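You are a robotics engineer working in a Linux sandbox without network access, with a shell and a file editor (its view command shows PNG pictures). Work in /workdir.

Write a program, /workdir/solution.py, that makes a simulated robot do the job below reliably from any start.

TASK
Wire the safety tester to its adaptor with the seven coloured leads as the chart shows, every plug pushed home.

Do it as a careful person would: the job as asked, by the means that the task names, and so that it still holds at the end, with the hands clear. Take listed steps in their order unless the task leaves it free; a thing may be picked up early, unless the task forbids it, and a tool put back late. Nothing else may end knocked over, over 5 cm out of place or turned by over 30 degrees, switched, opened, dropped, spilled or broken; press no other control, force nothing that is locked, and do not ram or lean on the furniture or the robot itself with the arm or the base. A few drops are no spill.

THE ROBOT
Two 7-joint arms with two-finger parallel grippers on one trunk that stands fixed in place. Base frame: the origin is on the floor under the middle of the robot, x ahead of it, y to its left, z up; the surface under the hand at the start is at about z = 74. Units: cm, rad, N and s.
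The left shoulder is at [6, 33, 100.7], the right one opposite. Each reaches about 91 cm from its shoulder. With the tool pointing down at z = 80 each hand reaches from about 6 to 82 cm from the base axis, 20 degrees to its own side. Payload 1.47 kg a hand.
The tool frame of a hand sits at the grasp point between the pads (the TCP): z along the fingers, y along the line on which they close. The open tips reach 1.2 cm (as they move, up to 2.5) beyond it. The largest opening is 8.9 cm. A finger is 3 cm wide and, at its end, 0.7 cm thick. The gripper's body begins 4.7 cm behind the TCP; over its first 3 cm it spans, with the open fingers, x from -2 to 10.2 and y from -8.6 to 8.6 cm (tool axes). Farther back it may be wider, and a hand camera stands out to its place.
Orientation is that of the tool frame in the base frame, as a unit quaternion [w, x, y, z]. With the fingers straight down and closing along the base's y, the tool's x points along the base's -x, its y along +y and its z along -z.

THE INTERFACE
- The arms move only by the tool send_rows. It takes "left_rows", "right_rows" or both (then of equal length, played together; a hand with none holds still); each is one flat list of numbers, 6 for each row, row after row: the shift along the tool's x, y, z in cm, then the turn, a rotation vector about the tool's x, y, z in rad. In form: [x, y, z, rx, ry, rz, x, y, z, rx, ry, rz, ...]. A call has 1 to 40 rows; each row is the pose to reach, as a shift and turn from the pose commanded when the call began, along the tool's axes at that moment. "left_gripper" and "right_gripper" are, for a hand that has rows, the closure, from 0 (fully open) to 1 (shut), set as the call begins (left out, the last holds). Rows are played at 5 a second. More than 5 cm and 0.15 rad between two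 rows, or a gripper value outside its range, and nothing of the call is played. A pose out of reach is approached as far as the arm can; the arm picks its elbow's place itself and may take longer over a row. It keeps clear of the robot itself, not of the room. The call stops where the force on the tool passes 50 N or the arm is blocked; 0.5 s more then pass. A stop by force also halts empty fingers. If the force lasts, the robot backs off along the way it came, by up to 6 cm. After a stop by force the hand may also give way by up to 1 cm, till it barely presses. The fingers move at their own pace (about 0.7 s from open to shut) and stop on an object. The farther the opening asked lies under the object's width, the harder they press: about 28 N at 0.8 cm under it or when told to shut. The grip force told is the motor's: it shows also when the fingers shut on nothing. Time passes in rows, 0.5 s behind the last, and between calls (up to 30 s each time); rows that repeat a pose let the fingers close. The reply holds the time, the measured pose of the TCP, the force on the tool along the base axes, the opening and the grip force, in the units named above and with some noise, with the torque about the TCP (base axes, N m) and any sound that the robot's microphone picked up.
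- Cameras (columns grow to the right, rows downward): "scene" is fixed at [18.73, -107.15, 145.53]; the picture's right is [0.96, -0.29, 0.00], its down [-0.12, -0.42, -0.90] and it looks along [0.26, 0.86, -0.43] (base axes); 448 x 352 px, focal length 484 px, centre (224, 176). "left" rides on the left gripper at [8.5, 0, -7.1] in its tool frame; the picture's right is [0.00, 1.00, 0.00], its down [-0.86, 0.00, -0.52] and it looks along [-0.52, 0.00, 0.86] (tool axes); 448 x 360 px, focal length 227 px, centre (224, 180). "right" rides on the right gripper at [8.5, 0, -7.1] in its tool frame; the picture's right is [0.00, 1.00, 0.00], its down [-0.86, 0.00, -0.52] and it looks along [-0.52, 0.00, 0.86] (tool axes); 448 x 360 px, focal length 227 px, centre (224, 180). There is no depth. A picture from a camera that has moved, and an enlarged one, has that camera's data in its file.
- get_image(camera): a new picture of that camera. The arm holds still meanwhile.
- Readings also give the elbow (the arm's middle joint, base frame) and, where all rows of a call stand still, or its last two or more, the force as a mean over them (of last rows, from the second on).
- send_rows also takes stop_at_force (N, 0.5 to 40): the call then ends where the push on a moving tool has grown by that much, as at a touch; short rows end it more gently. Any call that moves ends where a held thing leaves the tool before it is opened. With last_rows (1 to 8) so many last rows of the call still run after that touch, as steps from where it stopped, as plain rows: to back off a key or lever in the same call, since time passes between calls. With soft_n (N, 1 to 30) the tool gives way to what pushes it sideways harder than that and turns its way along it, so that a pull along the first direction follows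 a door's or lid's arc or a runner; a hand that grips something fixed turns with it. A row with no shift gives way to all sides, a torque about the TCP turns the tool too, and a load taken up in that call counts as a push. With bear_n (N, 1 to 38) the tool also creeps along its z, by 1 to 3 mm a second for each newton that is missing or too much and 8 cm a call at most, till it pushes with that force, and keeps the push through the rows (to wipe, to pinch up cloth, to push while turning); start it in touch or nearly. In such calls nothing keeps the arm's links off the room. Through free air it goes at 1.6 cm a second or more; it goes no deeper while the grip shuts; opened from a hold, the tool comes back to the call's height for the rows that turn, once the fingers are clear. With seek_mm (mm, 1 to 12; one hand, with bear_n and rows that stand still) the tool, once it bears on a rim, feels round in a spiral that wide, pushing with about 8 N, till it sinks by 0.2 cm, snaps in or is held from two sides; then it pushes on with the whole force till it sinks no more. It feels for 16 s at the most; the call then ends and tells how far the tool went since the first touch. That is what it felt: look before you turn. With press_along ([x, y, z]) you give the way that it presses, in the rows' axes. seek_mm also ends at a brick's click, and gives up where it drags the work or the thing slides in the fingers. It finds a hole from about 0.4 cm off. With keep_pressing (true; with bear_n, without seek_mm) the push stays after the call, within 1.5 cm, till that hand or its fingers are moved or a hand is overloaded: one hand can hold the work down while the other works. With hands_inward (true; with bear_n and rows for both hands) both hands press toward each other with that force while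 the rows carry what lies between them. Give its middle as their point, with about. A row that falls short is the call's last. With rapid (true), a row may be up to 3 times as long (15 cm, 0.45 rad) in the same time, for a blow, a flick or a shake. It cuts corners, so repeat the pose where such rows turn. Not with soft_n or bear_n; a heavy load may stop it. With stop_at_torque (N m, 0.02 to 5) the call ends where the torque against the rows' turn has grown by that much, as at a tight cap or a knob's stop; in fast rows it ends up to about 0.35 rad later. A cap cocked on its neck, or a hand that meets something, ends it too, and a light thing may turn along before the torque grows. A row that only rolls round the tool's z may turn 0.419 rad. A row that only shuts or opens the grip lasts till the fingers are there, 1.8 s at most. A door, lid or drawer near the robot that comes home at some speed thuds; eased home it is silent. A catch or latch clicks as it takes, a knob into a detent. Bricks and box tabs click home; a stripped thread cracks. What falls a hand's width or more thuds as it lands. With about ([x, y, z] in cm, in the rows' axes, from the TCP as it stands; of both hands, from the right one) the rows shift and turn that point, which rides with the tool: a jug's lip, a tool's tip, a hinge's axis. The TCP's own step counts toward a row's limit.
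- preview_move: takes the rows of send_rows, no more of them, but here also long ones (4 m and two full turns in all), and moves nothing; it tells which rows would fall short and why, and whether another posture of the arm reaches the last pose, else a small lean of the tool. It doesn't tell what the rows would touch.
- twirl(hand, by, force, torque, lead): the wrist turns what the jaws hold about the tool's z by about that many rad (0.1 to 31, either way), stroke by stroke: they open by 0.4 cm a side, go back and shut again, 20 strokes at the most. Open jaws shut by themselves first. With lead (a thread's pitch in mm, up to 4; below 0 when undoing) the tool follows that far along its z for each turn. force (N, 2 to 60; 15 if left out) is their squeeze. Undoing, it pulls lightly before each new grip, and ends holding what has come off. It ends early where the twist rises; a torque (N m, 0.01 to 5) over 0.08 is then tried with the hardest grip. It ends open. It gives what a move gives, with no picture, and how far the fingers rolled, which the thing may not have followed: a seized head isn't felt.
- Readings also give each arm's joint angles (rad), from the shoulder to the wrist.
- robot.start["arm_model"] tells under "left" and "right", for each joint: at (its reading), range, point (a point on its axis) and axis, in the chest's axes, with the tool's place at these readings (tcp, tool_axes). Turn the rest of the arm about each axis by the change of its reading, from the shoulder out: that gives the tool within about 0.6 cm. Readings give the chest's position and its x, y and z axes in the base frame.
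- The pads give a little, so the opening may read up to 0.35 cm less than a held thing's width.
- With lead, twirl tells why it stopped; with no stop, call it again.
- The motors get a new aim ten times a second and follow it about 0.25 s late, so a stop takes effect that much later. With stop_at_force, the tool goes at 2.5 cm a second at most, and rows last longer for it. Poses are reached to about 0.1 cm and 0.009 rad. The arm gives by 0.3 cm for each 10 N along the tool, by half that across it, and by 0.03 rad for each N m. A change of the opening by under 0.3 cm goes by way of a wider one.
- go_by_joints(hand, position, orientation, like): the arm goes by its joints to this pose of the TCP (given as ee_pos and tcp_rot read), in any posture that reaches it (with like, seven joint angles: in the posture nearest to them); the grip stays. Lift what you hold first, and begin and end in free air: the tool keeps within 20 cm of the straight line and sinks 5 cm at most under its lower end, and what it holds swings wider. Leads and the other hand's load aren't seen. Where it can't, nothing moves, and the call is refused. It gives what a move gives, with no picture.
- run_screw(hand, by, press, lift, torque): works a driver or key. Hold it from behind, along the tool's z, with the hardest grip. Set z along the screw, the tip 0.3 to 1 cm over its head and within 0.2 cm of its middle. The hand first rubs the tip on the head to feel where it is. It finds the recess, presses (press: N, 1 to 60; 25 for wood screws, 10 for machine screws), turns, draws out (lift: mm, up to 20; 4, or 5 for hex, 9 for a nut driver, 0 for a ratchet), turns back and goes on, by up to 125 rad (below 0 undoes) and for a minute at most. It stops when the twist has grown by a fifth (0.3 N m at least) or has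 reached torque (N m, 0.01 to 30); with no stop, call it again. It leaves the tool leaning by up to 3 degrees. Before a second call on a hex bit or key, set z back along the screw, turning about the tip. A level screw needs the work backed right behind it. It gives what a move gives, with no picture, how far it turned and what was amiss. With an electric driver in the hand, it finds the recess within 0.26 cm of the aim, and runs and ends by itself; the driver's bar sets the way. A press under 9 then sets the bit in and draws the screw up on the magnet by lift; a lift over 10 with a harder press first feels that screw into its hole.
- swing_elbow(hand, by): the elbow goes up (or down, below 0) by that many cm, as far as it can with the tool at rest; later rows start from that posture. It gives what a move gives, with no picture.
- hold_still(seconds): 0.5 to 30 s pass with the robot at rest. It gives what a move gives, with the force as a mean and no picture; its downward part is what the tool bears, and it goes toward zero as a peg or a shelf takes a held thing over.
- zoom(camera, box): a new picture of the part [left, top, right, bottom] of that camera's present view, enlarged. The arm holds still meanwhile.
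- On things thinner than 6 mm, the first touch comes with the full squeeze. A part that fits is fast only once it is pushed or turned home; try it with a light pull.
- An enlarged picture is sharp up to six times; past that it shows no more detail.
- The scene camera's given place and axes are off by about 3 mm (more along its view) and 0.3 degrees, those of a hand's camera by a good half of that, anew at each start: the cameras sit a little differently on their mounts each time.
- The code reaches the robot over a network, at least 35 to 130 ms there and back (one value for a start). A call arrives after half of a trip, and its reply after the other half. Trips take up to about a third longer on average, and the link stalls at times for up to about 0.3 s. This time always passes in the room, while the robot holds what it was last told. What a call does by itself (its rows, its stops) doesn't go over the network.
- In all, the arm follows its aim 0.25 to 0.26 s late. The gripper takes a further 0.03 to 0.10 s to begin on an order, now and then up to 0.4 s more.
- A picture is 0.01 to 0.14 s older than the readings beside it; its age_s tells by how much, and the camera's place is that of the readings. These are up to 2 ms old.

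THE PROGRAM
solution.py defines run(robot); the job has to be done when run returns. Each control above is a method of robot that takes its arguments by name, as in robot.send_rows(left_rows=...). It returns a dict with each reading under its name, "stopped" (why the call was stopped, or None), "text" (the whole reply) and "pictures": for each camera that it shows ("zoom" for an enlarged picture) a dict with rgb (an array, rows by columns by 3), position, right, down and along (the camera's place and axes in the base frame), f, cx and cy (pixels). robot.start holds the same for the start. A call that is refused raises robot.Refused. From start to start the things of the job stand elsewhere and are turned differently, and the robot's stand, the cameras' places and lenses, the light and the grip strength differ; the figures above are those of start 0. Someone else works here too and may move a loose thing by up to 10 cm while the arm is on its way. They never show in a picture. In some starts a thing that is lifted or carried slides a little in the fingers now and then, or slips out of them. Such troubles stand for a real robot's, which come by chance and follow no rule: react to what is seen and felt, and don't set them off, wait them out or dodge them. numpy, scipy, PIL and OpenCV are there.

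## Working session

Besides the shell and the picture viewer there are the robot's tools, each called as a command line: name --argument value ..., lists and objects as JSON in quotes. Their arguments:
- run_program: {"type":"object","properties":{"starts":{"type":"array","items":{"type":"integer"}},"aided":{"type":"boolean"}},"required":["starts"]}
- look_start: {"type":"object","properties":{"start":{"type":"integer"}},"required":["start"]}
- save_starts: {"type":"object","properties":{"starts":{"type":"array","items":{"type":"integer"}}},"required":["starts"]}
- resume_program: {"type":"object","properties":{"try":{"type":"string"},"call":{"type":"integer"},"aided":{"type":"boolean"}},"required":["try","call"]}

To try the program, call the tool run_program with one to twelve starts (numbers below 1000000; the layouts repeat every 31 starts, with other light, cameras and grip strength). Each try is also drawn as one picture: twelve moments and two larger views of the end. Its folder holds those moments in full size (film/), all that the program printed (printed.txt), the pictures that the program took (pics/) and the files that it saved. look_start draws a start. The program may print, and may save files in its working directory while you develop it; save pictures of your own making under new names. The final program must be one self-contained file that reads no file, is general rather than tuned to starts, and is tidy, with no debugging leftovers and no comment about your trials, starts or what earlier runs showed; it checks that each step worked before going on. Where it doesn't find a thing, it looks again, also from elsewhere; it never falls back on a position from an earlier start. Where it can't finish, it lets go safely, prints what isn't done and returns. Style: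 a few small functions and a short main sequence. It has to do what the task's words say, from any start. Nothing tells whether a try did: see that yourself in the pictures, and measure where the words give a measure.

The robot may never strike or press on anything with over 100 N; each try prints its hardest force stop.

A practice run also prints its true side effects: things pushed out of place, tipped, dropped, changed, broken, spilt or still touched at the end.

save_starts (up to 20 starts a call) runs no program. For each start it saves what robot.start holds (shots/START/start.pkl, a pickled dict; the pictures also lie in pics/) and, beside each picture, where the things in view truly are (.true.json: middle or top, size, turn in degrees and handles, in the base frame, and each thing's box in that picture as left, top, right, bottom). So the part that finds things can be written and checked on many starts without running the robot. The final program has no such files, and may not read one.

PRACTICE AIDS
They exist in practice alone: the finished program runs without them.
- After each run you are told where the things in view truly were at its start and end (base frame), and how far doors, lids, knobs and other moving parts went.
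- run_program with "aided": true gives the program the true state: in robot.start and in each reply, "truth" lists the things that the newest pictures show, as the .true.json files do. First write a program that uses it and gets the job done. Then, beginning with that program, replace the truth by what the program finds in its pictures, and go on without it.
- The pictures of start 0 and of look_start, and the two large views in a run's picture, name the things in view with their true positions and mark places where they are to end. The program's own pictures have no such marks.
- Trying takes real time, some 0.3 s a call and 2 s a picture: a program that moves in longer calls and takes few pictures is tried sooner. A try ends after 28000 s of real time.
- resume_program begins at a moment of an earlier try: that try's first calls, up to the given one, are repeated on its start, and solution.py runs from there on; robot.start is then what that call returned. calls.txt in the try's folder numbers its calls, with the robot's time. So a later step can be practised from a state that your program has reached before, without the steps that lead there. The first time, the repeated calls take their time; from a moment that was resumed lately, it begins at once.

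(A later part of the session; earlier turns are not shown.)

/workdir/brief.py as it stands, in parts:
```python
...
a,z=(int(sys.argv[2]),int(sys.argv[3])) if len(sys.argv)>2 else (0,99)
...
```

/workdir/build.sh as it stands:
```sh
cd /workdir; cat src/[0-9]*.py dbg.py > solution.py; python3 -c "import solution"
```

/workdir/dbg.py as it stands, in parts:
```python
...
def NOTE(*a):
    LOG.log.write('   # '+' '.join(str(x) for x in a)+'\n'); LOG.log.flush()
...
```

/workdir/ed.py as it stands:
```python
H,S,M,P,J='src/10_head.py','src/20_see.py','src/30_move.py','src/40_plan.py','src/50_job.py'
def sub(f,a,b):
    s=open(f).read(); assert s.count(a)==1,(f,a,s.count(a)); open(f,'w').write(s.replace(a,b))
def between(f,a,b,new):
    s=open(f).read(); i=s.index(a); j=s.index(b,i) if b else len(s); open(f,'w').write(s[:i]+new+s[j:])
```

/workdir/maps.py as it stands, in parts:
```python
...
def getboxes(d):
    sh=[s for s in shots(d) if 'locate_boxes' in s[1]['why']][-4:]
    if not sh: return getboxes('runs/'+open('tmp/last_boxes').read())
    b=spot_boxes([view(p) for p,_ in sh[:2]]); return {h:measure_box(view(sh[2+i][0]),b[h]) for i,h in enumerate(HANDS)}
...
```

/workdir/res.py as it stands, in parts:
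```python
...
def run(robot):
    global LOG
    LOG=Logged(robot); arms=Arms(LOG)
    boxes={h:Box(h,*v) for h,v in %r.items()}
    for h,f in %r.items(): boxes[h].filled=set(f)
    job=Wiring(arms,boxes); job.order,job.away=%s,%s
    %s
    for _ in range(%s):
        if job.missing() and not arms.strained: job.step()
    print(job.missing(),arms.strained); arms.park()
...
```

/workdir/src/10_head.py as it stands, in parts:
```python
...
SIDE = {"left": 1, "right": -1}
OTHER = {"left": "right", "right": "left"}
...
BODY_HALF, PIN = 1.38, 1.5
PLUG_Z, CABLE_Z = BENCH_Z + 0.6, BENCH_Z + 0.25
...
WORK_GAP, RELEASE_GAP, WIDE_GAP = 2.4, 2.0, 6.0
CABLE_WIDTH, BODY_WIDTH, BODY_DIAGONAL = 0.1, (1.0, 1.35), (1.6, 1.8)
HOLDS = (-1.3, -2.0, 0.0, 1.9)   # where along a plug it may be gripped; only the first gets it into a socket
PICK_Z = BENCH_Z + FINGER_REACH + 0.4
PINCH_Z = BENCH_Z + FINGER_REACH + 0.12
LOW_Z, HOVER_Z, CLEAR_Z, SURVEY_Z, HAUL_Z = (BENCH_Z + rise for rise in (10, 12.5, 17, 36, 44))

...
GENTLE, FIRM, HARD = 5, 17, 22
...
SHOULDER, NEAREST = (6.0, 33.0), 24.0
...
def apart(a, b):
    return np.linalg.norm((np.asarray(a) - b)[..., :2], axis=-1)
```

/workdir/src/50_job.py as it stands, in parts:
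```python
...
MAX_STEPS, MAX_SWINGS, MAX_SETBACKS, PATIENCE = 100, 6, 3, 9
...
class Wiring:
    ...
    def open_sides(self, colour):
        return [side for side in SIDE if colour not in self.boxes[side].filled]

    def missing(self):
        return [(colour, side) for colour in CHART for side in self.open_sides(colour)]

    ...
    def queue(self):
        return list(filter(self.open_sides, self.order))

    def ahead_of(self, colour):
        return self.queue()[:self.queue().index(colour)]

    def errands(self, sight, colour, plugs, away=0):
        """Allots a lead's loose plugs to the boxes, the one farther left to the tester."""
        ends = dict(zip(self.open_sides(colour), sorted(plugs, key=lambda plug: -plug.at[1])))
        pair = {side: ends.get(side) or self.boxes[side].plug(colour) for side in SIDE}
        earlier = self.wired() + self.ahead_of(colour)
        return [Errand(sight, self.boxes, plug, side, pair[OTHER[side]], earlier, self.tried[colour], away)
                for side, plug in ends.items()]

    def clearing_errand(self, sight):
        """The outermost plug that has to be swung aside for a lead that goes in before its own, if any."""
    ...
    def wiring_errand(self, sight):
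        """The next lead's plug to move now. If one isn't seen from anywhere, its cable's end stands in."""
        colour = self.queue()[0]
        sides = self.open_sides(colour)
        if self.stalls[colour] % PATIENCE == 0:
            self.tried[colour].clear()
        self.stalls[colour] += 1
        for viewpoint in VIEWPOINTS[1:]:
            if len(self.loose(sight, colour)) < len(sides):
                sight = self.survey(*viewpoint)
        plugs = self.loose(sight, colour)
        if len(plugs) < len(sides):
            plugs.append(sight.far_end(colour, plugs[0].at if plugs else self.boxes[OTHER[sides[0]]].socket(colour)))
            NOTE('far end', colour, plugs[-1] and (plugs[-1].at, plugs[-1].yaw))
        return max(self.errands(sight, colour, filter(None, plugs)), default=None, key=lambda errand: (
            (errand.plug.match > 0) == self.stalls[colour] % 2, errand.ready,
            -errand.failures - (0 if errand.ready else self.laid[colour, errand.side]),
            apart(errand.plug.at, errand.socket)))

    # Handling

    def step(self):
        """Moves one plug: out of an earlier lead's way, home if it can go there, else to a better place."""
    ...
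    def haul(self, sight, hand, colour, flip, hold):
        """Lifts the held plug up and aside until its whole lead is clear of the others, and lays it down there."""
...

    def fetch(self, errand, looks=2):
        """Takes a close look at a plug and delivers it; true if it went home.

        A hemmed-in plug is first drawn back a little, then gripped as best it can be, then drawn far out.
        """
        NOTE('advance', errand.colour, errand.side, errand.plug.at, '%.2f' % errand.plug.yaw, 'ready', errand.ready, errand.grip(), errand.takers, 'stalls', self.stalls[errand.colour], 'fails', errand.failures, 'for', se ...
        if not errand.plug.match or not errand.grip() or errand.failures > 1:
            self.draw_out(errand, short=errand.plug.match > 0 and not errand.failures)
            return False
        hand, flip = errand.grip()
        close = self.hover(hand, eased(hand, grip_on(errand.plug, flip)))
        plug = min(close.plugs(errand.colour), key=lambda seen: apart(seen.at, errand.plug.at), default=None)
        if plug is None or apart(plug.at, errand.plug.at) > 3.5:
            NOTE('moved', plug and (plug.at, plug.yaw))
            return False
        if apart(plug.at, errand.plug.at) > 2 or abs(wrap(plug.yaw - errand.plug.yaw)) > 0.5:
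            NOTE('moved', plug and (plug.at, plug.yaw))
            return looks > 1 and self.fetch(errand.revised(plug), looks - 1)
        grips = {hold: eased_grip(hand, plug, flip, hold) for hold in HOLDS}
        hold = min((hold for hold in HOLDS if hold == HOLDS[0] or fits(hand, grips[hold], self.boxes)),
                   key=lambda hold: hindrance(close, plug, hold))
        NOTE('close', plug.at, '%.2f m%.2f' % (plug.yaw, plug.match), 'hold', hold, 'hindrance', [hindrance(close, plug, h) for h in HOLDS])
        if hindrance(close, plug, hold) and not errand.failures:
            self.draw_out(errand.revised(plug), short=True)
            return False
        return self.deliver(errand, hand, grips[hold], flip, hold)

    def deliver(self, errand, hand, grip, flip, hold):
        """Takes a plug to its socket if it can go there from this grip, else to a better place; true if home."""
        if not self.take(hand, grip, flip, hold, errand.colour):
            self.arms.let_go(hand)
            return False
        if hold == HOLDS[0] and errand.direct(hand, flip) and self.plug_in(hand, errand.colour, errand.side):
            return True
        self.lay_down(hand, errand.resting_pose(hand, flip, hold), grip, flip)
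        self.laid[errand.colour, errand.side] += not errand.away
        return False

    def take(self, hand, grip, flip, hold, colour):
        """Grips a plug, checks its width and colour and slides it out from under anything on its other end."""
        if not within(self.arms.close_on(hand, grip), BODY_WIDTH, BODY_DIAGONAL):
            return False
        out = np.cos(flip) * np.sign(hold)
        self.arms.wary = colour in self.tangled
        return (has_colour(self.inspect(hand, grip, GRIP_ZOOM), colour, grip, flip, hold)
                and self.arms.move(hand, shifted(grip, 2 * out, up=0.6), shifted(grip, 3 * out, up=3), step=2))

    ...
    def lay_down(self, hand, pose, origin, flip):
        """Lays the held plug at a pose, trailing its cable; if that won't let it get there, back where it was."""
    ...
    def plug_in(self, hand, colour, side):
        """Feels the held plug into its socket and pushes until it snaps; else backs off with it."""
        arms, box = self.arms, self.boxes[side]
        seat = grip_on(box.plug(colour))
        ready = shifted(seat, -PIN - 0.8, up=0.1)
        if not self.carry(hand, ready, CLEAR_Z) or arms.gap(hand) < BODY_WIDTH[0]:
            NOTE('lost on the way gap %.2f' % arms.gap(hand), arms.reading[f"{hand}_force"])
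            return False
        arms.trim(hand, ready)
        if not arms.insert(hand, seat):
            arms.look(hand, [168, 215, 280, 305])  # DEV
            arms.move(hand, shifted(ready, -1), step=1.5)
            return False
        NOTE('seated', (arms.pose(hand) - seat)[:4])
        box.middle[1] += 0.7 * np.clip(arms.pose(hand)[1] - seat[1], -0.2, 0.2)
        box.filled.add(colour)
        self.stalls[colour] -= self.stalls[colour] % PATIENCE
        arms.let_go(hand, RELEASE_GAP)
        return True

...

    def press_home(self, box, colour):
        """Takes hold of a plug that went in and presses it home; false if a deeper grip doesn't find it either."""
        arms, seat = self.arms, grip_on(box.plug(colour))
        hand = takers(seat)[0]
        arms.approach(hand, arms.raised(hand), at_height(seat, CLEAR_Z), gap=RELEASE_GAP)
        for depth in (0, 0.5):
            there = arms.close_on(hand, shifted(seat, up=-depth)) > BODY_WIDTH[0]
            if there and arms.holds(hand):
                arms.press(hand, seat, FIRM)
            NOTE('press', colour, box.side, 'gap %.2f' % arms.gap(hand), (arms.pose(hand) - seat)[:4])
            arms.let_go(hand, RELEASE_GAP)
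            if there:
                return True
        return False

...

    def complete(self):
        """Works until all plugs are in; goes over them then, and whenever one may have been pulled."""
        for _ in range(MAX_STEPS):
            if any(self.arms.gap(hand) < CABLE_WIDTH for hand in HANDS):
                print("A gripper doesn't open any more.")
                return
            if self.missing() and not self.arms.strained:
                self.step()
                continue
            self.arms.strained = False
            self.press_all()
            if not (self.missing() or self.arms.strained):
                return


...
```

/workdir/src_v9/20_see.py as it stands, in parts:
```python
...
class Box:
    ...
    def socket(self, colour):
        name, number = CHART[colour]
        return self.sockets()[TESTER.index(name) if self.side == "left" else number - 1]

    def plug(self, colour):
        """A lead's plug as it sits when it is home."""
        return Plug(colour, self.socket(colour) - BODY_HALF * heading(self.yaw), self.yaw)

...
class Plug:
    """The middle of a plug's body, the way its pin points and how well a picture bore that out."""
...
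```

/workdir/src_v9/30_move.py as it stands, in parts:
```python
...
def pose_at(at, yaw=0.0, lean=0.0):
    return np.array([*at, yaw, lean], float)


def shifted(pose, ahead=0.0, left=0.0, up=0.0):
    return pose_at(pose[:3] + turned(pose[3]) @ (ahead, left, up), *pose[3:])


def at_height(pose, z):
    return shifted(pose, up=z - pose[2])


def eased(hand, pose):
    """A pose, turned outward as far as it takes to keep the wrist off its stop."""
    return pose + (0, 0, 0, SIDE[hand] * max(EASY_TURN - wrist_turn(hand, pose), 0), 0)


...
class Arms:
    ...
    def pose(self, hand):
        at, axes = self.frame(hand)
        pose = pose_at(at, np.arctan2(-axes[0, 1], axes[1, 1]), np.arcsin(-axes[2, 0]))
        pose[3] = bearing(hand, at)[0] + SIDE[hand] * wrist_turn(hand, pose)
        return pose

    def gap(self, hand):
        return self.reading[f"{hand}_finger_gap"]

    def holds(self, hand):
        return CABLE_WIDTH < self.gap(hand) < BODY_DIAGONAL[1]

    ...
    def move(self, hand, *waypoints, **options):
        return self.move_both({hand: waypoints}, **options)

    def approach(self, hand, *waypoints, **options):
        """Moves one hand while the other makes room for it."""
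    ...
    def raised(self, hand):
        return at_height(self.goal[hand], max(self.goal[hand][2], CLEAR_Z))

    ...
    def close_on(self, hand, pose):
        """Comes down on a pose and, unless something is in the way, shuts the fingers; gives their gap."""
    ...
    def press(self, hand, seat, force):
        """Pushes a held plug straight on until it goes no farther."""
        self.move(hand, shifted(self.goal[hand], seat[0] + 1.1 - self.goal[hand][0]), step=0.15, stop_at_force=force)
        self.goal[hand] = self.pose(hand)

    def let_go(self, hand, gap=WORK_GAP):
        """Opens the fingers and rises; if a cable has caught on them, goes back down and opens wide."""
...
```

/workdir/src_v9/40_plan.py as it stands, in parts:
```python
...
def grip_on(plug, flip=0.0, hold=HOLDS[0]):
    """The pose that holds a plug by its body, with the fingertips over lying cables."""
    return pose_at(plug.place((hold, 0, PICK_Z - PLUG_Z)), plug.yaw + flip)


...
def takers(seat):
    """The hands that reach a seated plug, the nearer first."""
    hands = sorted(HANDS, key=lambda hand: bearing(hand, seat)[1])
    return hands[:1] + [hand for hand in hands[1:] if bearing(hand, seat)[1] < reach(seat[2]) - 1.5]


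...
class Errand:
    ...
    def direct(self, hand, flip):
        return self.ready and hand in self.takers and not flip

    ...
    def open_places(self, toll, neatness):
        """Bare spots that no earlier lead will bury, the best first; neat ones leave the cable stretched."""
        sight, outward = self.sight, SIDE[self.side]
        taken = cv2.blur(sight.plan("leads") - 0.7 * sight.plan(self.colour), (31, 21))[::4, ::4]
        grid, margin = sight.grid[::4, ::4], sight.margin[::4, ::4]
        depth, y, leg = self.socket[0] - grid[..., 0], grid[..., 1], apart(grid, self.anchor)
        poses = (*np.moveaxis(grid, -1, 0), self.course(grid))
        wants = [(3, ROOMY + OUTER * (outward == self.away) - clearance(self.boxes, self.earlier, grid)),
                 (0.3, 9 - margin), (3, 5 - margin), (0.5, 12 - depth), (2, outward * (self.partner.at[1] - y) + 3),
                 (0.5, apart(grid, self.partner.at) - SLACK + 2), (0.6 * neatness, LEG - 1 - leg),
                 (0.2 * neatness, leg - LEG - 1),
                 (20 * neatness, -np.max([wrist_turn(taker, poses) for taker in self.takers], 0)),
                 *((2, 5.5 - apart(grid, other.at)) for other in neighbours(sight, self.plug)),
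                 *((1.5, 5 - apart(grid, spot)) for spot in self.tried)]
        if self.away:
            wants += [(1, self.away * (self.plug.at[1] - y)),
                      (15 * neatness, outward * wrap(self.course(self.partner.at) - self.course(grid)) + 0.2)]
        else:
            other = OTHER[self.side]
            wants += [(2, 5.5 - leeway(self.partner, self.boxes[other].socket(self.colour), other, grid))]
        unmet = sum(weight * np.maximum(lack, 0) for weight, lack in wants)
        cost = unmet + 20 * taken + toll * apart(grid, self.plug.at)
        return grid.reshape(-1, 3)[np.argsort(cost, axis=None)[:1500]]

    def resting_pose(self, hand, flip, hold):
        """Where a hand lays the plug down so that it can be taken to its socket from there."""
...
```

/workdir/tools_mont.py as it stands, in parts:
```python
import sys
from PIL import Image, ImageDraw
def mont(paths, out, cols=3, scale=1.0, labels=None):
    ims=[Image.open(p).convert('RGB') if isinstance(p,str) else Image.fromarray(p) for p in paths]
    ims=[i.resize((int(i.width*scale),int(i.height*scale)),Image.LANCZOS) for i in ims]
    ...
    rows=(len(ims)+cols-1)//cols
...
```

View /workdir/tmp/a.png

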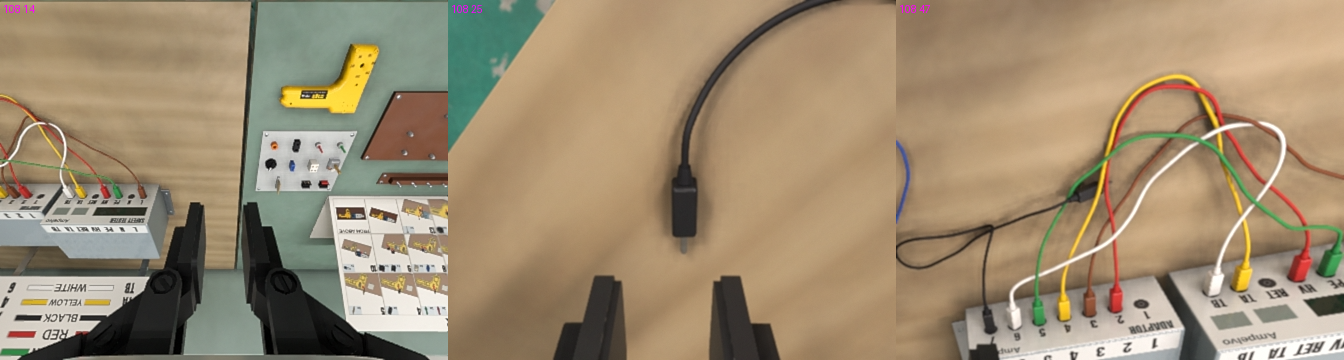

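View /workdir/runs/033_start108/film.png

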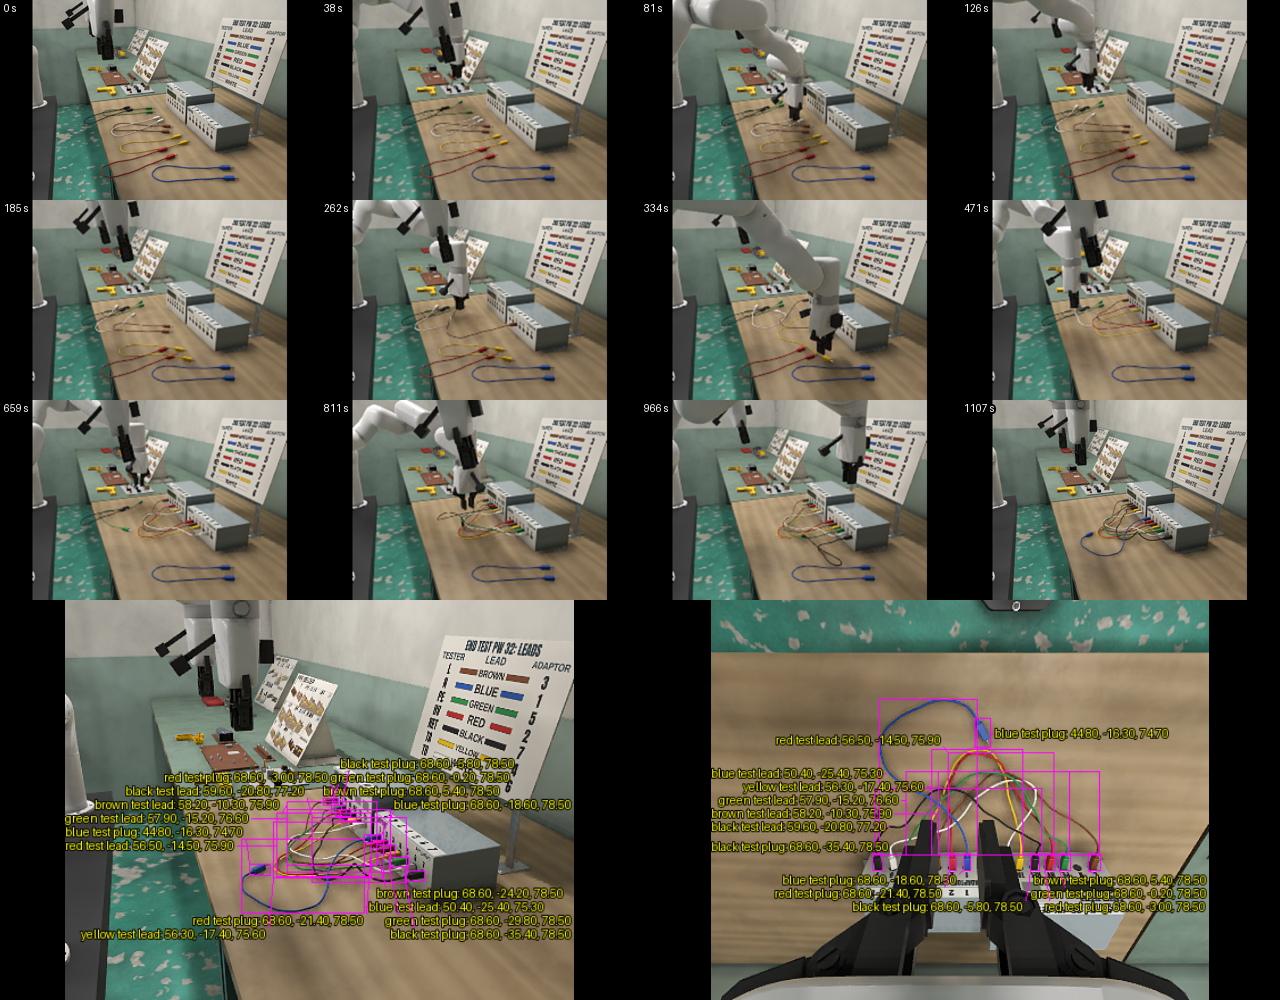

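```bash
cd /workdir && cat > tmp/e2.py <<'E'
from ed import *
sub(H,"(10, 12.5, 17, 36, 44))","(10, 12.5, 17, 36, 53))")
between(J,"        colour = self.queue()[0]\n        if self.setbacks[colour] >=","    def fetch(self",'''        if self.stuck(self.queue()[0]) and len(self.open_sides(self.queue()[0])) == 1:
            self.unplug(sight, self.queue()[0])
            return
        errand = self.clearing_errand(sight) or self.wiring_errand(sight)
        if errand and not self.fetch(errand):
            errand.tried.append(errand.plug.at)

''')
sub(J,'''    def ahead_of(self, colour):''','''    def stuck(self, colour):
        return self.setbacks[colour] >= MAX_SETBACKS

    def ahead_of(self, colour):''')
sub(J,'''        return max(self.errands(sight, colour, filter(None, plugs)), default=None, key=lambda errand: (
''','''        errand = max(self.errands(sight, colour, filter(None, plugs)), default=None, key=lambda errand: (
''')
sub(J,'''            apart(errand.plug.at, errand.socket)))
''','''            apart(errand.plug.at, errand.socket)))
        self.setbacks[colour] += not (errand and errand.plug.match and not errand.failures)
        return errand
''')
sub(J,'''        if hold == HOLDS[0] and errand.direct(hand, flip) and''','''        if self.stuck(errand.colour) and len(self.open_sides(errand.colour)) == 2:
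            self.haul(errand.sight, hand, errand.colour, flip, hold)
            return False
        if hold == HOLDS[0] and errand.direct(hand, flip) and''')
sub(J,'''        self.stalls[colour] -= self.stalls[colour] % PATIENCE
''','''        self.stalls[colour] -= self.stalls[colour] % PATIENCE
        self.setbacks[colour] = 0
''')
between(J,"    def press_home(self","    def complete(self",'''    def haul(self, sight, hand, colour, flip=0, hold=HOLDS[0]):
        """Lifts the held plug up and aside until its lead hangs clear of the others, and lays that out afresh."""
        arms, away, (x, y, _) = self.arms, SIDE[hand], self.middle
        ends = [Plug(colour, (x - 17, y + away * aside, PLUG_Z), 0) for aside in (35, 26)]
        held, hanging = self.errands(sight, colour, ends, away)[::away]
        landing, start = pose_at(hanging.open_places(0.3, 1)[0], flip), arms.goal[hand]
        start = at_height(start, LOW_Z) - (max(start[0] - x + 10, 0), 0, 0, 0, 0)
        arms.wary, self.setbacks[colour] = True, 0
        top = pose_at((SHOULDER[0] + NEAREST + 4, y + away * 44, HAUL_Z), flip)
        free = arms.approach(hand, eased(hand, start), eased(hand, top), step=3.2)
        NOTE('hauled', free, arms.pose(hand), arms.reading[f"{hand}_force"])
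        arms.robot.get_image(camera="scene")  # DEV
        down = [at_height(landing, HAUL_Z - 5), landing + (-15, 4 * away, 24, 0, 0)]
        arms.approach(hand, *(eased(hand, pose) for pose in down), step=3.2)
        arms.robot.get_image(camera="scene")  # DEV
        self.lay_down(hand, held.resting_pose(hand, flip, hold), at_height(start, PICK_Z), flip)

    def take_seated(self, box, colour):
        """Takes hold of a plug that went in and gives the hand; if it isn't there, it counts as loose again."""
        arms, seat = self.arms, grip_on(box.plug(colour))
        hand = takers(seat)[0]
        arms.approach(hand, arms.raised(hand), at_height(seat, CLEAR_Z), gap=RELEASE_GAP)
        for depth in (0, 0.5):
            if arms.close_on(hand, shifted(seat, up=-depth)) > BODY_WIDTH[0]:
                return hand
            NOTE('press', colour, box.side, 'gap %.2f' % arms.gap(hand), (arms.pose(hand) - seat)[:4])
            arms.let_go(hand, RELEASE_GAP)
        box.filled.remove(colour)
        return None

    def unplug(self, sight, colour):
        """Pulls the one plug of a stuck lead out again, to haul the other one free by it."""
        arms, box = self.arms, self.boxes[OTHER[self.open_sides(colour)[0]]]
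        NOTE('advance', colour, box.side, box.socket(colour), '0.0 ready False rescue for', colour)
        hand, self.setbacks[colour] = self.take_seated(box, colour), 0
        if hand is None:
            return
        if arms.holds(hand) and arms.move(hand, shifted(arms.goal[hand], -2 * PIN), step=0.3, stop_at_force=HARD):
            box.filled.remove(colour)
            NOTE('unplugged', colour, box.side, 'gap %.2f' % arms.gap(hand))
        if arms.holds(hand) and colour not in box.filled:
            self.haul(sight, hand, colour)
        else:
            arms.let_go(hand, RELEASE_GAP)

    def press_all(self):
        """Presses each plug that went in once more."""
        for box in self.boxes.values():
            for colour in sorted(box.filled, key=lambda colour: box.socket(colour)[1]):
                if hand := self.take_seated(box, colour):
                    if self.arms.holds(hand):
                        self.arms.press(hand, grip_on(box.plug(colour)), FIRM)
                    NOTE('press', colour, box.side, 'gap %.2f' % self.arms.gap(hand), (self.arms.pose(hand) - grip_on(box.plug(colour)))[:4])
                    self.arms.let_go(hand, RELEASE_GAP)

''')
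E
PYTHONPATH=. python3 tmp/e2.py
python3 - <<'E'
s=open('/workdir/res.py').read()
s=s.replace("if job.missing() and not arms.strained: job.step()","if job.missing(): job.step()")
open('/workdir/res.py','w').write(s)
E
python3 res.py 032_start108 506 3 "job.setbacks['black']=3"; python3 -c "import solution"
```

```text
{'left': ['brown', 'yellow', 'red', 'white', 'green', 'black'], 'right': ['brown', 'yellow', 'red', 'white', 'green']}
```

resume_program --try "032_start108" --call 507

```text
start 108: the program ran to its end; ended at 994 s after 71 calls; force stops 0; side effects: none; picture: runs/034_start108/film.png
truly, at the start (base frame, cm): brown test lead middle [48.5, -10.6, 74.3]; brown test plug middle [61.5, -14.7, 74.6], turned -119.0 degrees; brown test plug middle [59.1, -19.2, 74.6], turned -118.0 degrees; blue test lead middle [54.2, -45.8, 74.2]; blue test plug middle [67.6, -48.1, 74.6], turned -111.0 degrees; blue test plug middle [65.8, -53.0, 74.6], turned -111.0 degrees; green test lead middle [47.0, 8.0, 74.2]; green test plug middle [60.5, 7.3, 74.6], turned -104.0 degrees; green test plug middle [59.3, 2.2, 74.6], turned -104.0 degrees; red test lead middle [40.5, -35.9, 74.2]; red test plug middle [53.3, -31.4, 74.6], turned -81.0 degrees; red test plug middle [54.1, -36.5, 74.6], turned -81.0 degrees; black test lead middle [37.9, 6.7, 74.2]; black test plug middle [50.4, 12.1, 74.6], turned -76.0 degrees; black test plug middle [51.1, 8.5, 74.6], turned -75.0 degrees; yellow test lead middle [48.6, -26.5, 74.2]
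truly, at the end (base frame, cm): brown test lead middle [58.2, -10.4, 76.1]; brown test plug middle [68.6, 5.4, 78.5], turned -90.0 degrees; brown test plug middle [68.6, -24.2, 78.5], turned -90.0 degrees; blue test lead middle [54.2, -45.8, 74.2]; blue test plug middle [67.6, -48.1, 74.6], turned -111.0 degrees; blue test plug middle [65.8, -53.0, 74.6], turned -111.0 degrees; green test lead middle [57.7, -15.2, 76.8]; green test plug middle [68.6, -0.3, 78.5], turned -89.0 degrees; green test plug middle [68.6, -29.8, 78.5], turned -90.0 degrees; red test lead middle [56.5, -14.5, 75.9]; red test plug middle [68.6, -3.0, 78.5], turned -90.0 degrees; red test plug middle [68.6, -21.4, 78.5], turned -90.0 degrees; black test lead middle [33.9, -49.1, 71.6]; black test plug middle [43.1, -63.9, 74.6], turned -84.0 degrees; black test plug middle [37.4, -32.5, 74.6], turned -47.0 degrees; yellow test lead middle [56.0, -17.7, 75.9]
[('blue', 'left'), ('blue', 'right'), ('black', 'left'), ('black', 'right')] True
```

```bash
cd /workdir && python3 brief.py 034_start108 | cut -c1-170; sed -n 14,75p runs/034_start108/log.txt | grep -v zoom | cut -c1-200; python3 - <<'E'
from off import *
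from tools_mont import mont
ps=sorted(glob.glob('runs/034_start108/pics/*scene.png'))
print(ps)
from maps import *
d='runs/034_start108'; b=getboxes(d); c=(b['left'].middle+b['right'].middle)/2
ims=[np.array(Image.open(p).convert('RGB')) for p in ps if '000_' not in p]
mont(ims,'tmp/a.png',2,1.6,['']*len(ims))
E
```

```text
0/5 bla>L (70,-6 0.0) nr nohand POP@12 UNPLUG HAUL lay(47,-61 -0.8)
1/26 bla>L (42,-47 0.6) nr rf lay(36,-33 3.1)
2/45 bla>R (43,-58 -0.4) rf lay(42,-63 2.5)
   # close_on gap 1.18 [-0.1, 2.1, -0.2]
012 t834.9 r20(5.8) step>unplug>ask send n11 {'stop_at_force': 22} r [63.94, -5.8, 80.6] y-0.00 F[0.4, -0.1, 0.3] g1.18 j [ 0.4  1.4 -2.7] ['heard: pop']
   # unplugged black left gap 1.18
013 t864.6 r88(67.4) step>unplug>haul>approach>ask send n23 {'stop_at_force': 5} l [40.89, 24.66, 109.77] y0.00 F[0.5, 0.2, -0.3] g1.98 j [ 0.   2.2 -3. ] | r [36.19, -54.59, 123.29] y-0.79 F[0.2, 0.3
014 t867.8 r97(9.0) step>unplug>haul>approach>ask send n2 {'stop_at_force': 5} l [40.89, 24.66, 109.77] y0.00 F[-0.1, 0.2, -0.6] g1.98 j [ 0.   2.2 -3. ] | r [33.71, -59.41, 126.94] y-0.90 F[0.6, -0.8
   # hauled True [ 33.71 -59.41 126.94  -0.9    0.  ] [0.6, -0.8, 0.1]
015 get_image {'camera': 'scene'} step>unplug>haul
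016 t890.3 r149(51.2) step>unplug>haul>approach>ask send n18 {'stop_at_force': 5} r [37.71, -45.79, 98.44] y-0.53 F[-0.1, 0.5, -0.7] g1.18 j [-0.   2.4 -2.9] 
017 get_image {'camera': 'scene'} step>unplug>haul
018 t906.5 r187(37.4) >unplug>haul>lay_down>carry>approach>ask send n15 {'stop_at_force': 5} r [46.73, -61.02, 78.78] y-0.76 F[-0.6, -0.2, 0.0] g1.18 j [-0.4  2.1 -3.1] 
   # lay_down [ 46.87 -60.59  76.9   -0.76   0.  ] gap 1.18 True
019 t907.9 r190(3.0) step>unplug>haul>lay_down>set_down>ask send n1 {'stop_at_force': 5} r [46.75, -61.02, 77.15] y-0.76 F[0.4, 0.4, -0.1] g1.18 j [-0.4  2.1 -3.1] 
020 t908.9 r193(2.3) unplug>haul>lay_down>set_down>let_go>ask send n1  r [46.75, -61.0, 77.16] y-0.76 F[0.3, 0.2, -0.6] g2.40 j [-0.4  2.2 -3.1] 
021 t919.0 r202(9.2) unplug>haul>lay_down>set_down>let_go>ask send n6 {'stop_at_force': 5} r [46.87, -60.99, 101.03] y-0.76 F[0.0, -0.9, -0.7] g2.40 j [-0.4  1.8 -3. ] 
022 t921.2 r204(2.1) step>survey>ask send n7  l [41.0, 5.77, 110.09] y0.00 F[1.0, 0.4, -0.1] g2.42 j [ 0.1  2.  -2.5] | r [40.52, -36.12, 109.95] y-0.23 F[0.5, -0.7, -0.1] g2.40 j [-0.1  2.3 -3. ] 
   # loose blu(67,-48 -0.4 m0.9) blu(65,-53 -0.4 m0.9) bla(42,-47 0.6 m0.9) bla(48,-62 -0.6 m0.8)
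   # advance black left [ 42.12 -46.98  74.6 ] 0.55 ready False ('right', 3.141592653589793) ['right'] stalls 1 fails 0 for black tangled False
027 t927.2 r212(4.5) step>fetch>hover>approach>ask send n20  r [40.92, -47.81, 86.52] y-2.59 F[-0.1, 0.5, 0.8] g2.40 j [-0.6  2.5 -1. ] 
   # close [ 42.23 -46.88  74.6 ] 0.53 m0.89 hold -1.3 hindrance [np.int64(0), np.int64(0), np.int64(0), np.int64(0)]
029 t929.0 r215(1.7) step>fetch>deliver>take>close_on>ask send n3  r [41.11, -47.96, 79.49] y-2.61 F[-0.2, 0.7, 0.5] g2.40 j [-0.6  2.6 -0.9] 
030 t929.8 r216(0.9) tep>fetch>deliver>take>close_on>trim>ask send n1  r [41.09, -47.49, 79.33] y-2.61 F[0.3, -0.9, -0.1] g2.40 j [-0.6  2.6 -0.9] 
031 t931.4 r217(1.7) step>fetch>deliver>take>close_on>ask send n1 {'stop_at_force': 5} r [41.07, -47.37, 76.89] y-2.61 F[-0.1, 0.2, 0.3] g2.40 j [-0.6  2.6 -0.9] 
032 t932.2 r218(0.9) tep>fetch>deliver>take>close_on>trim>ask send n1  r [41.15, -47.68, 76.83] y-2.61 F[-0.4, -0.5, 0.4] g2.40 j [-0.6  2.6 -0.9] 
033 t933.2 r220(2.2) step>fetch>deliver>take>close_on>ask send n1  r [41.16, -47.67, 76.83] y-2.61 F[0.1, 0.4, -0.2] g1.20 j [-0.6  2.6 -0.9] 
   # close_on gap 1.20 [0.1, 0.4, -0.2]
   # held own 1.22
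035 t934.8 r225(3.6) step>fetch>deliver>take>ask send n4  r [38.48, -49.46, 80.0] y-2.61 F[-0.3, -0.2, -1.1] g1.20 j [-0.6  2.6 -1. ] 
036 t938.1 r233(8.2) etch>deliver>lay_down>carry>approach>ask send n13  r [35.95, -32.88, 78.87] y-3.14 F[0.6, -0.7, -0.2] g1.20 j [-0.6  2.8 -0.2] 
   # lay_down [ 36.11 -32.69  76.9    3.14   0.  ] gap 1.20 True
037 t939.4 r238(4.5) step>fetch>deliver>lay_down>set_down>ask send n1 {'stop_at_force': 5} r [36.1, -32.89, 77.16] y-3.14 F[0.8, 0.1, -0.2] g1.20 j [-0.6  2.8 -0.1] 
038 t940.9 r242(4.4) tch>deliver>lay_down>set_down>let_go>ask send n1  r [36.09, -32.88, 77.17] y-3.14 F[-0.1, -0.3, -0.2] g2.41 j [-0.6  2.8 -0.1] 
039 t947.1 r248(6.2) tch>deliver>lay_down>set_down>let_go>ask send n4 {'stop_at_force': 5} r [36.15, -32.95, 91.15] y-3.14 F[0.1, -0.5, 0.5] g2.41 j [-0.5  2.7 -0.3] 
040 t952.3 r252(3.5) step>survey>ask send n23  l [40.98, 5.8, 110.07] y0.00 F[0.2, 0.4, -0.2] g2.42 j [ 0.1  2.  -2.5] | r [40.49, -36.48, 109.26] y-0.36 F[0.0, 0.0, 0.1] g2.41 j [ 0.   2.3 -2.8] 
041 t953.1 r253(0.7) step>survey>ask send n1  l [41.0, 5.82, 110.06] y0.00 F[0.7, -0.6, 0.0] g2.42 j [ 0.1  2.  -2.5] | r [40.73, -36.54, 110.02] y-0.24 F[0.4, 0.5, -0.4] g2.41 j [ 0.1  2.3 -2.9] 
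   # loose blu(67,-48 -0.4 m0.9) blu(65,-53 -0.4 m0.9) bla(43,-58 -0.4 m0.8)
046 t956.3 r258(2.2) step>wiring_errand>survey>ask send n4  l [43.78, 16.95, 109.95] y0.00 F[0.0, -1.2, 0.9] g2.42 j [ 0.1  2.1 -2.8] | r [43.69, -47.68, 109.83] y-0.50 F[-0.3, 0.1, -0.2] g2.41 j [-0.
051 t959.1 r263(1.7) step>wiring_errand>survey>ask send n5  l [42.85, 3.88, 110.09] y0.00 F[-1.0, 0.1, 0.7] g2.42 j [ 0.1  1.6 -2.5] | r [42.43, -34.24, 109.98] y-0.17 F[0.5, 1.2, -0.5] g2.41 j [ 0.1 
   # advance black right [ 43.   -58.12  74.6 ] -0.43 ready True ('right', 3.141592653589793) ['right'] stalls 2 fails 0 for black tangled False
056 t965.2 r270(4.0) step>fetch>hover>approach>ask send n23  r [42.03, -54.55, 93.89] y-3.08 F[0.0, 0.0, -0.5] g2.41 j [-0.4  2.3 -0.6] 
057 t966.8 r272(1.6) step>fetch>hover>approach>ask send n5  r [41.66, -57.96, 86.67] y-3.57 F[0.3, 0.1, -0.7] g2.41 j [-0.5  2.3 -0.2] 
   # close [ 43.64 -58.39  74.6 ] -0.43 m0.63 hold -1.3 hindrance [np.int64(0), np.int64(0), np.int64(0), np.int64(0)]
059 t968.9 r275(1.6) step>fetch>deliver>take>close_on>ask send n3  r [42.47, -58.04, 79.42] y-3.57 F[0.2, -0.1, 0.5] g2.41 j [-0.5  2.3 -0.2] 
060 t969.7 r276(0.6) tep>fetch>deliver>take>close_on>trim>ask send n1  r [42.44, -58.04, 79.43] y-3.57 F[-0.6, 0.9, 0.0] g2.41 j [-0.5  2.3 -0.2] 
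['runs/034_start108/pics/575_scene.png', 'runs/034_start108/pics/577_scene.png']
```

View /workdir/tmp/a.png

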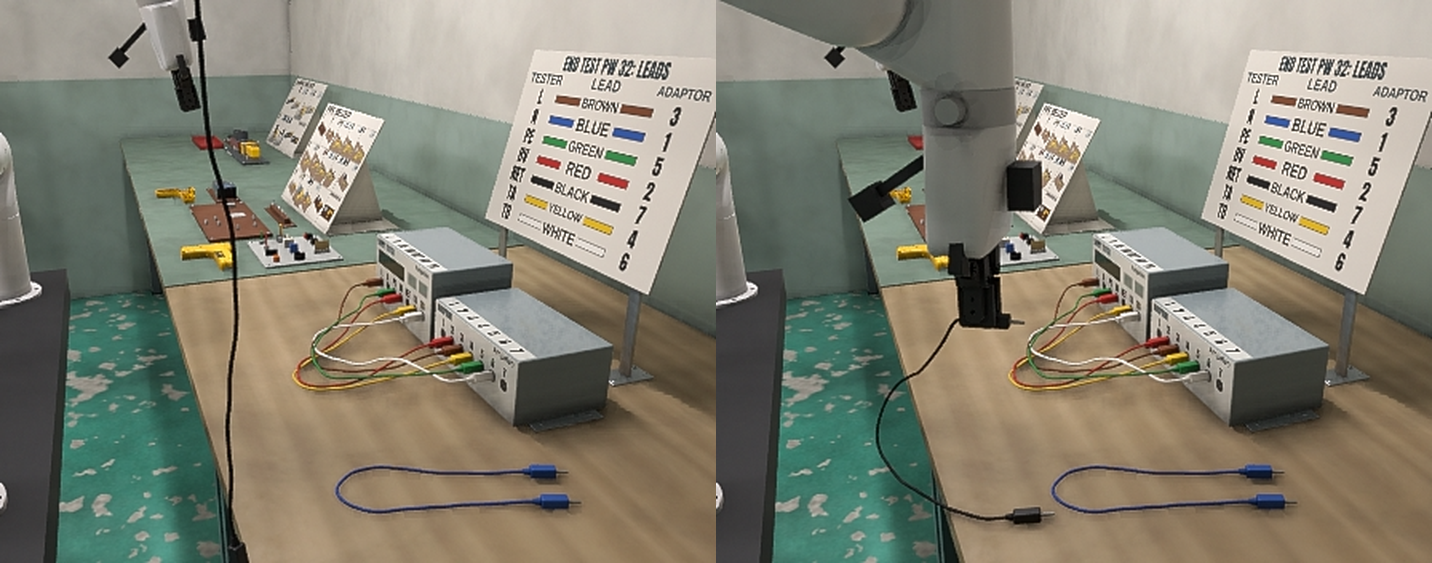

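View /workdir/runs/034_start108/film.png

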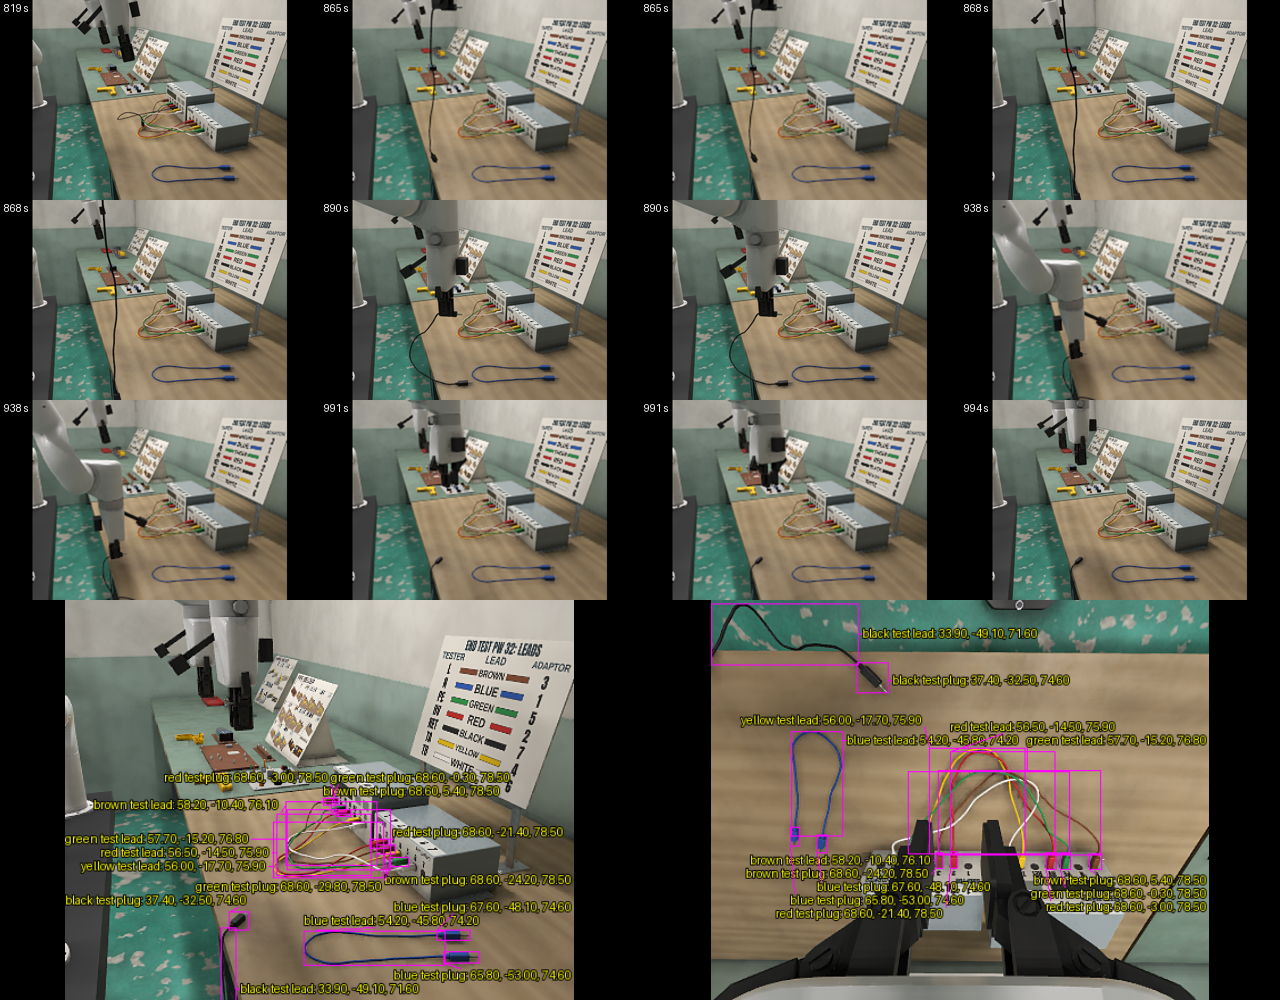

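```bash
cd /workdir && cat > tmp/e3.py <<'E'
from ed import *
between(J,"        return self.deliver(errand, hand, grips[hold], flip, hold)","    def take(self",'''        if not self.take(hand, grips[hold], flip, hold, errand.colour):
            self.arms.let_go(hand)
            return False
        if self.stuck(errand.colour) and len(self.open_sides(errand.colour)) == 2:
            errand = self.haul(errand.sight, hand, errand.colour, flip)
        return self.deliver(errand, hand, grips[hold], flip, hold)

    def deliver(self, errand, hand, grip, flip=0, hold=HOLDS[0]):
        """Takes a held plug to its socket if it can go there from this grip, else to a better place; true if home."""
        if hold == HOLDS[0] and errand.direct(hand, flip) and self.plug_in(hand, errand.colour, errand.side):
            return True
        self.lay_down(hand, errand.resting_pose(hand, flip, hold), grip, flip)
        self.laid[errand.colour, errand.side] += not errand.away
        return False

''')
between(J,"    def haul(self","    def take_seated(self",'''    def haul(self, sight, hand, colour, flip=0):
        """Lifts the held plug up and aside until its lead hangs clear of the others, and trails that back in.

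        Gives the errand that is left for the plug.
        """
        arms, away, (x, y, _) = self.arms, SIDE[hand], self.middle
        here, arms.wary, self.setbacks[colour] = arms.goal[hand], True, 0
        out = [pose_at((min(here[0], x - 10), here[1], LOW_Z), here[3]),
               pose_at((SHOULDER[0] + NEAREST + 4, y + away * 44, HAUL_Z), flip)]
        back = [pose_at((x - 15, y + away * 33, HAUL_Z - 5), flip), pose_at((x - 15, y + away * 4, CLEAR_Z + 3), flip)]
        for way in (out, back):
            free = arms.approach(hand, *(eased(hand, pose) for pose in way), step=3.2)
            NOTE('hauled', free, arms.pose(hand), arms.reading[f"{hand}_force"])
            arms.robot.get_image(camera="scene")  # DEV
        ends = [Plug(colour, (x - 18, y + away * aside, PLUG_Z), 0) for aside in (4, 30)]
        errand = self.errands(sight, colour, ends)[::away][-1]
        NOTE('advance', colour, errand.side, errand.plug.at, '0.0 ready', errand.ready, (hand, 0), 'rescue for', colour)
        return errand

''')
sub(J,'''            self.haul(sight, hand, colour)
''','''            spare = shifted(at_height(arms.goal[hand], PICK_Z), -10)
            self.deliver(self.haul(sight, hand, colour), hand, spare)
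''')
sub(P,"(0.3, 9 - margin), (3, 5 - margin), (0.5, 12 - depth), (2, outward * (self.partner.at[1] - y) + 3),\n",
"(0.3, 9 - margin), (3, 5 - margin), (20, 3.5 - margin), (0.5, 12 - depth),\n                 (2, outward * (self.partner.at[1] - y) + 3),\n")
E
PYTHONPATH=. python3 tmp/e3.py
python3 res.py 032_start108 506 3 "job.setbacks['black']=3"; python3 -c "import solution"
```

```text
{'left': ['brown', 'yellow', 'red', 'white', 'green', 'black'], 'right': ['brown', 'yellow', 'red', 'white', 'green']}
```

resume_program --try "032_start108" --call 507

```text
start 108: the program ran to its end; ended at 990 s after 59 calls; force stops 0; side effects: none; picture: runs/035_start108/film.png
truly, at the start (base frame, cm): brown test lead middle [48.5, -10.6, 74.3]; brown test plug middle [61.5, -14.7, 74.6], turned -119.0 degrees; brown test plug middle [59.1, -19.2, 74.6], turned -118.0 degrees; blue test lead middle [54.2, -45.8, 74.2]; blue test plug middle [67.6, -48.1, 74.6], turned -111.0 degrees; blue test plug middle [65.8, -53.0, 74.6], turned -111.0 degrees; green test lead middle [47.0, 8.0, 74.2]; green test plug middle [60.5, 7.3, 74.6], turned -104.0 degrees; green test plug middle [59.3, 2.2, 74.6], turned -104.0 degrees; red test lead middle [40.5, -35.9, 74.2]; red test plug middle [53.3, -31.4, 74.6], turned -81.0 degrees; red test plug middle [54.1, -36.5, 74.6], turned -81.0 degrees; black test lead middle [37.9, 6.7, 74.2]; black test plug middle [50.4, 12.1, 74.6], turned -76.0 degrees; black test plug middle [51.1, 8.5, 74.6], turned -75.0 degrees; yellow test lead middle [48.6, -26.5, 74.2]
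truly, at the end (base frame, cm): brown test lead middle [58.2, -10.4, 76.0]; brown test plug middle [68.6, 5.4, 78.5], turned -90.0 degrees; brown test plug middle [68.6, -24.2, 78.5], turned -90.0 degrees; blue test lead middle [54.2, -45.8, 74.2]; blue test plug middle [67.6, -48.1, 74.6], turned -111.0 degrees; blue test plug middle [65.8, -53.0, 74.6], turned -111.0 degrees; green test lead middle [57.7, -15.3, 76.7]; green test plug middle [68.6, -0.3, 78.5], turned -89.0 degrees; green test plug middle [68.6, -29.8, 78.5], turned -90.0 degrees; red test lead middle [56.5, -14.5, 75.9]; red test plug middle [68.6, -3.0, 78.5], turned -90.0 degrees; red test plug middle [68.6, -21.4, 78.5], turned -90.0 degrees; black test lead middle [59.5, -18.2, 77.8]; black test plug middle [68.6, -5.8, 78.5], turned 175.0 degrees; black test plug middle [68.6, -35.4, 78.5], turned 90.0 degrees; yellow test lead middle [56.0, -17.7, 75.9]
[('blue', 'left'), ('blue', 'right')] True
```

```bash
cd /workdir; python3 brief.py 035_start108 | cut -c1-170; python3 - <<'E'
from off import *
from tools_mont import mont
ps=sorted(glob.glob('runs/035_start108/pics/*scene.png'))
ims=[np.array(Image.open(p).convert('RGB')) for p in ps if '000_' not in p]
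from maps import *
d='runs/035_start108'; b=getboxes(d); c=(b['left'].middle+b['right'].middle)/2
sh=[p for p in sorted(glob.glob(d+'/pics/*zoom*.png'))]
print(len(sh))
ims+=[np.array(Image.open(sorted(glob.glob(d+'/film/*.png'))[-1]).convert('RGB').resize(ims[0].shape[1::-1]))]
mont(ims,'tmp/a.png',3,1.2,['']*len(ims))
E
```

```text
0/5 bla>L (70,-6 0.0) nr nohand POP@12 UNPLUG HAUL HAUL bla>L (52,-19 0.0) nr r lay(46,-29 -0.7)
1/26 bla>R (42,-49 -1.6) r HOME MEND
2/46 bla>L (47,-31 0.1) r HOME
16
```

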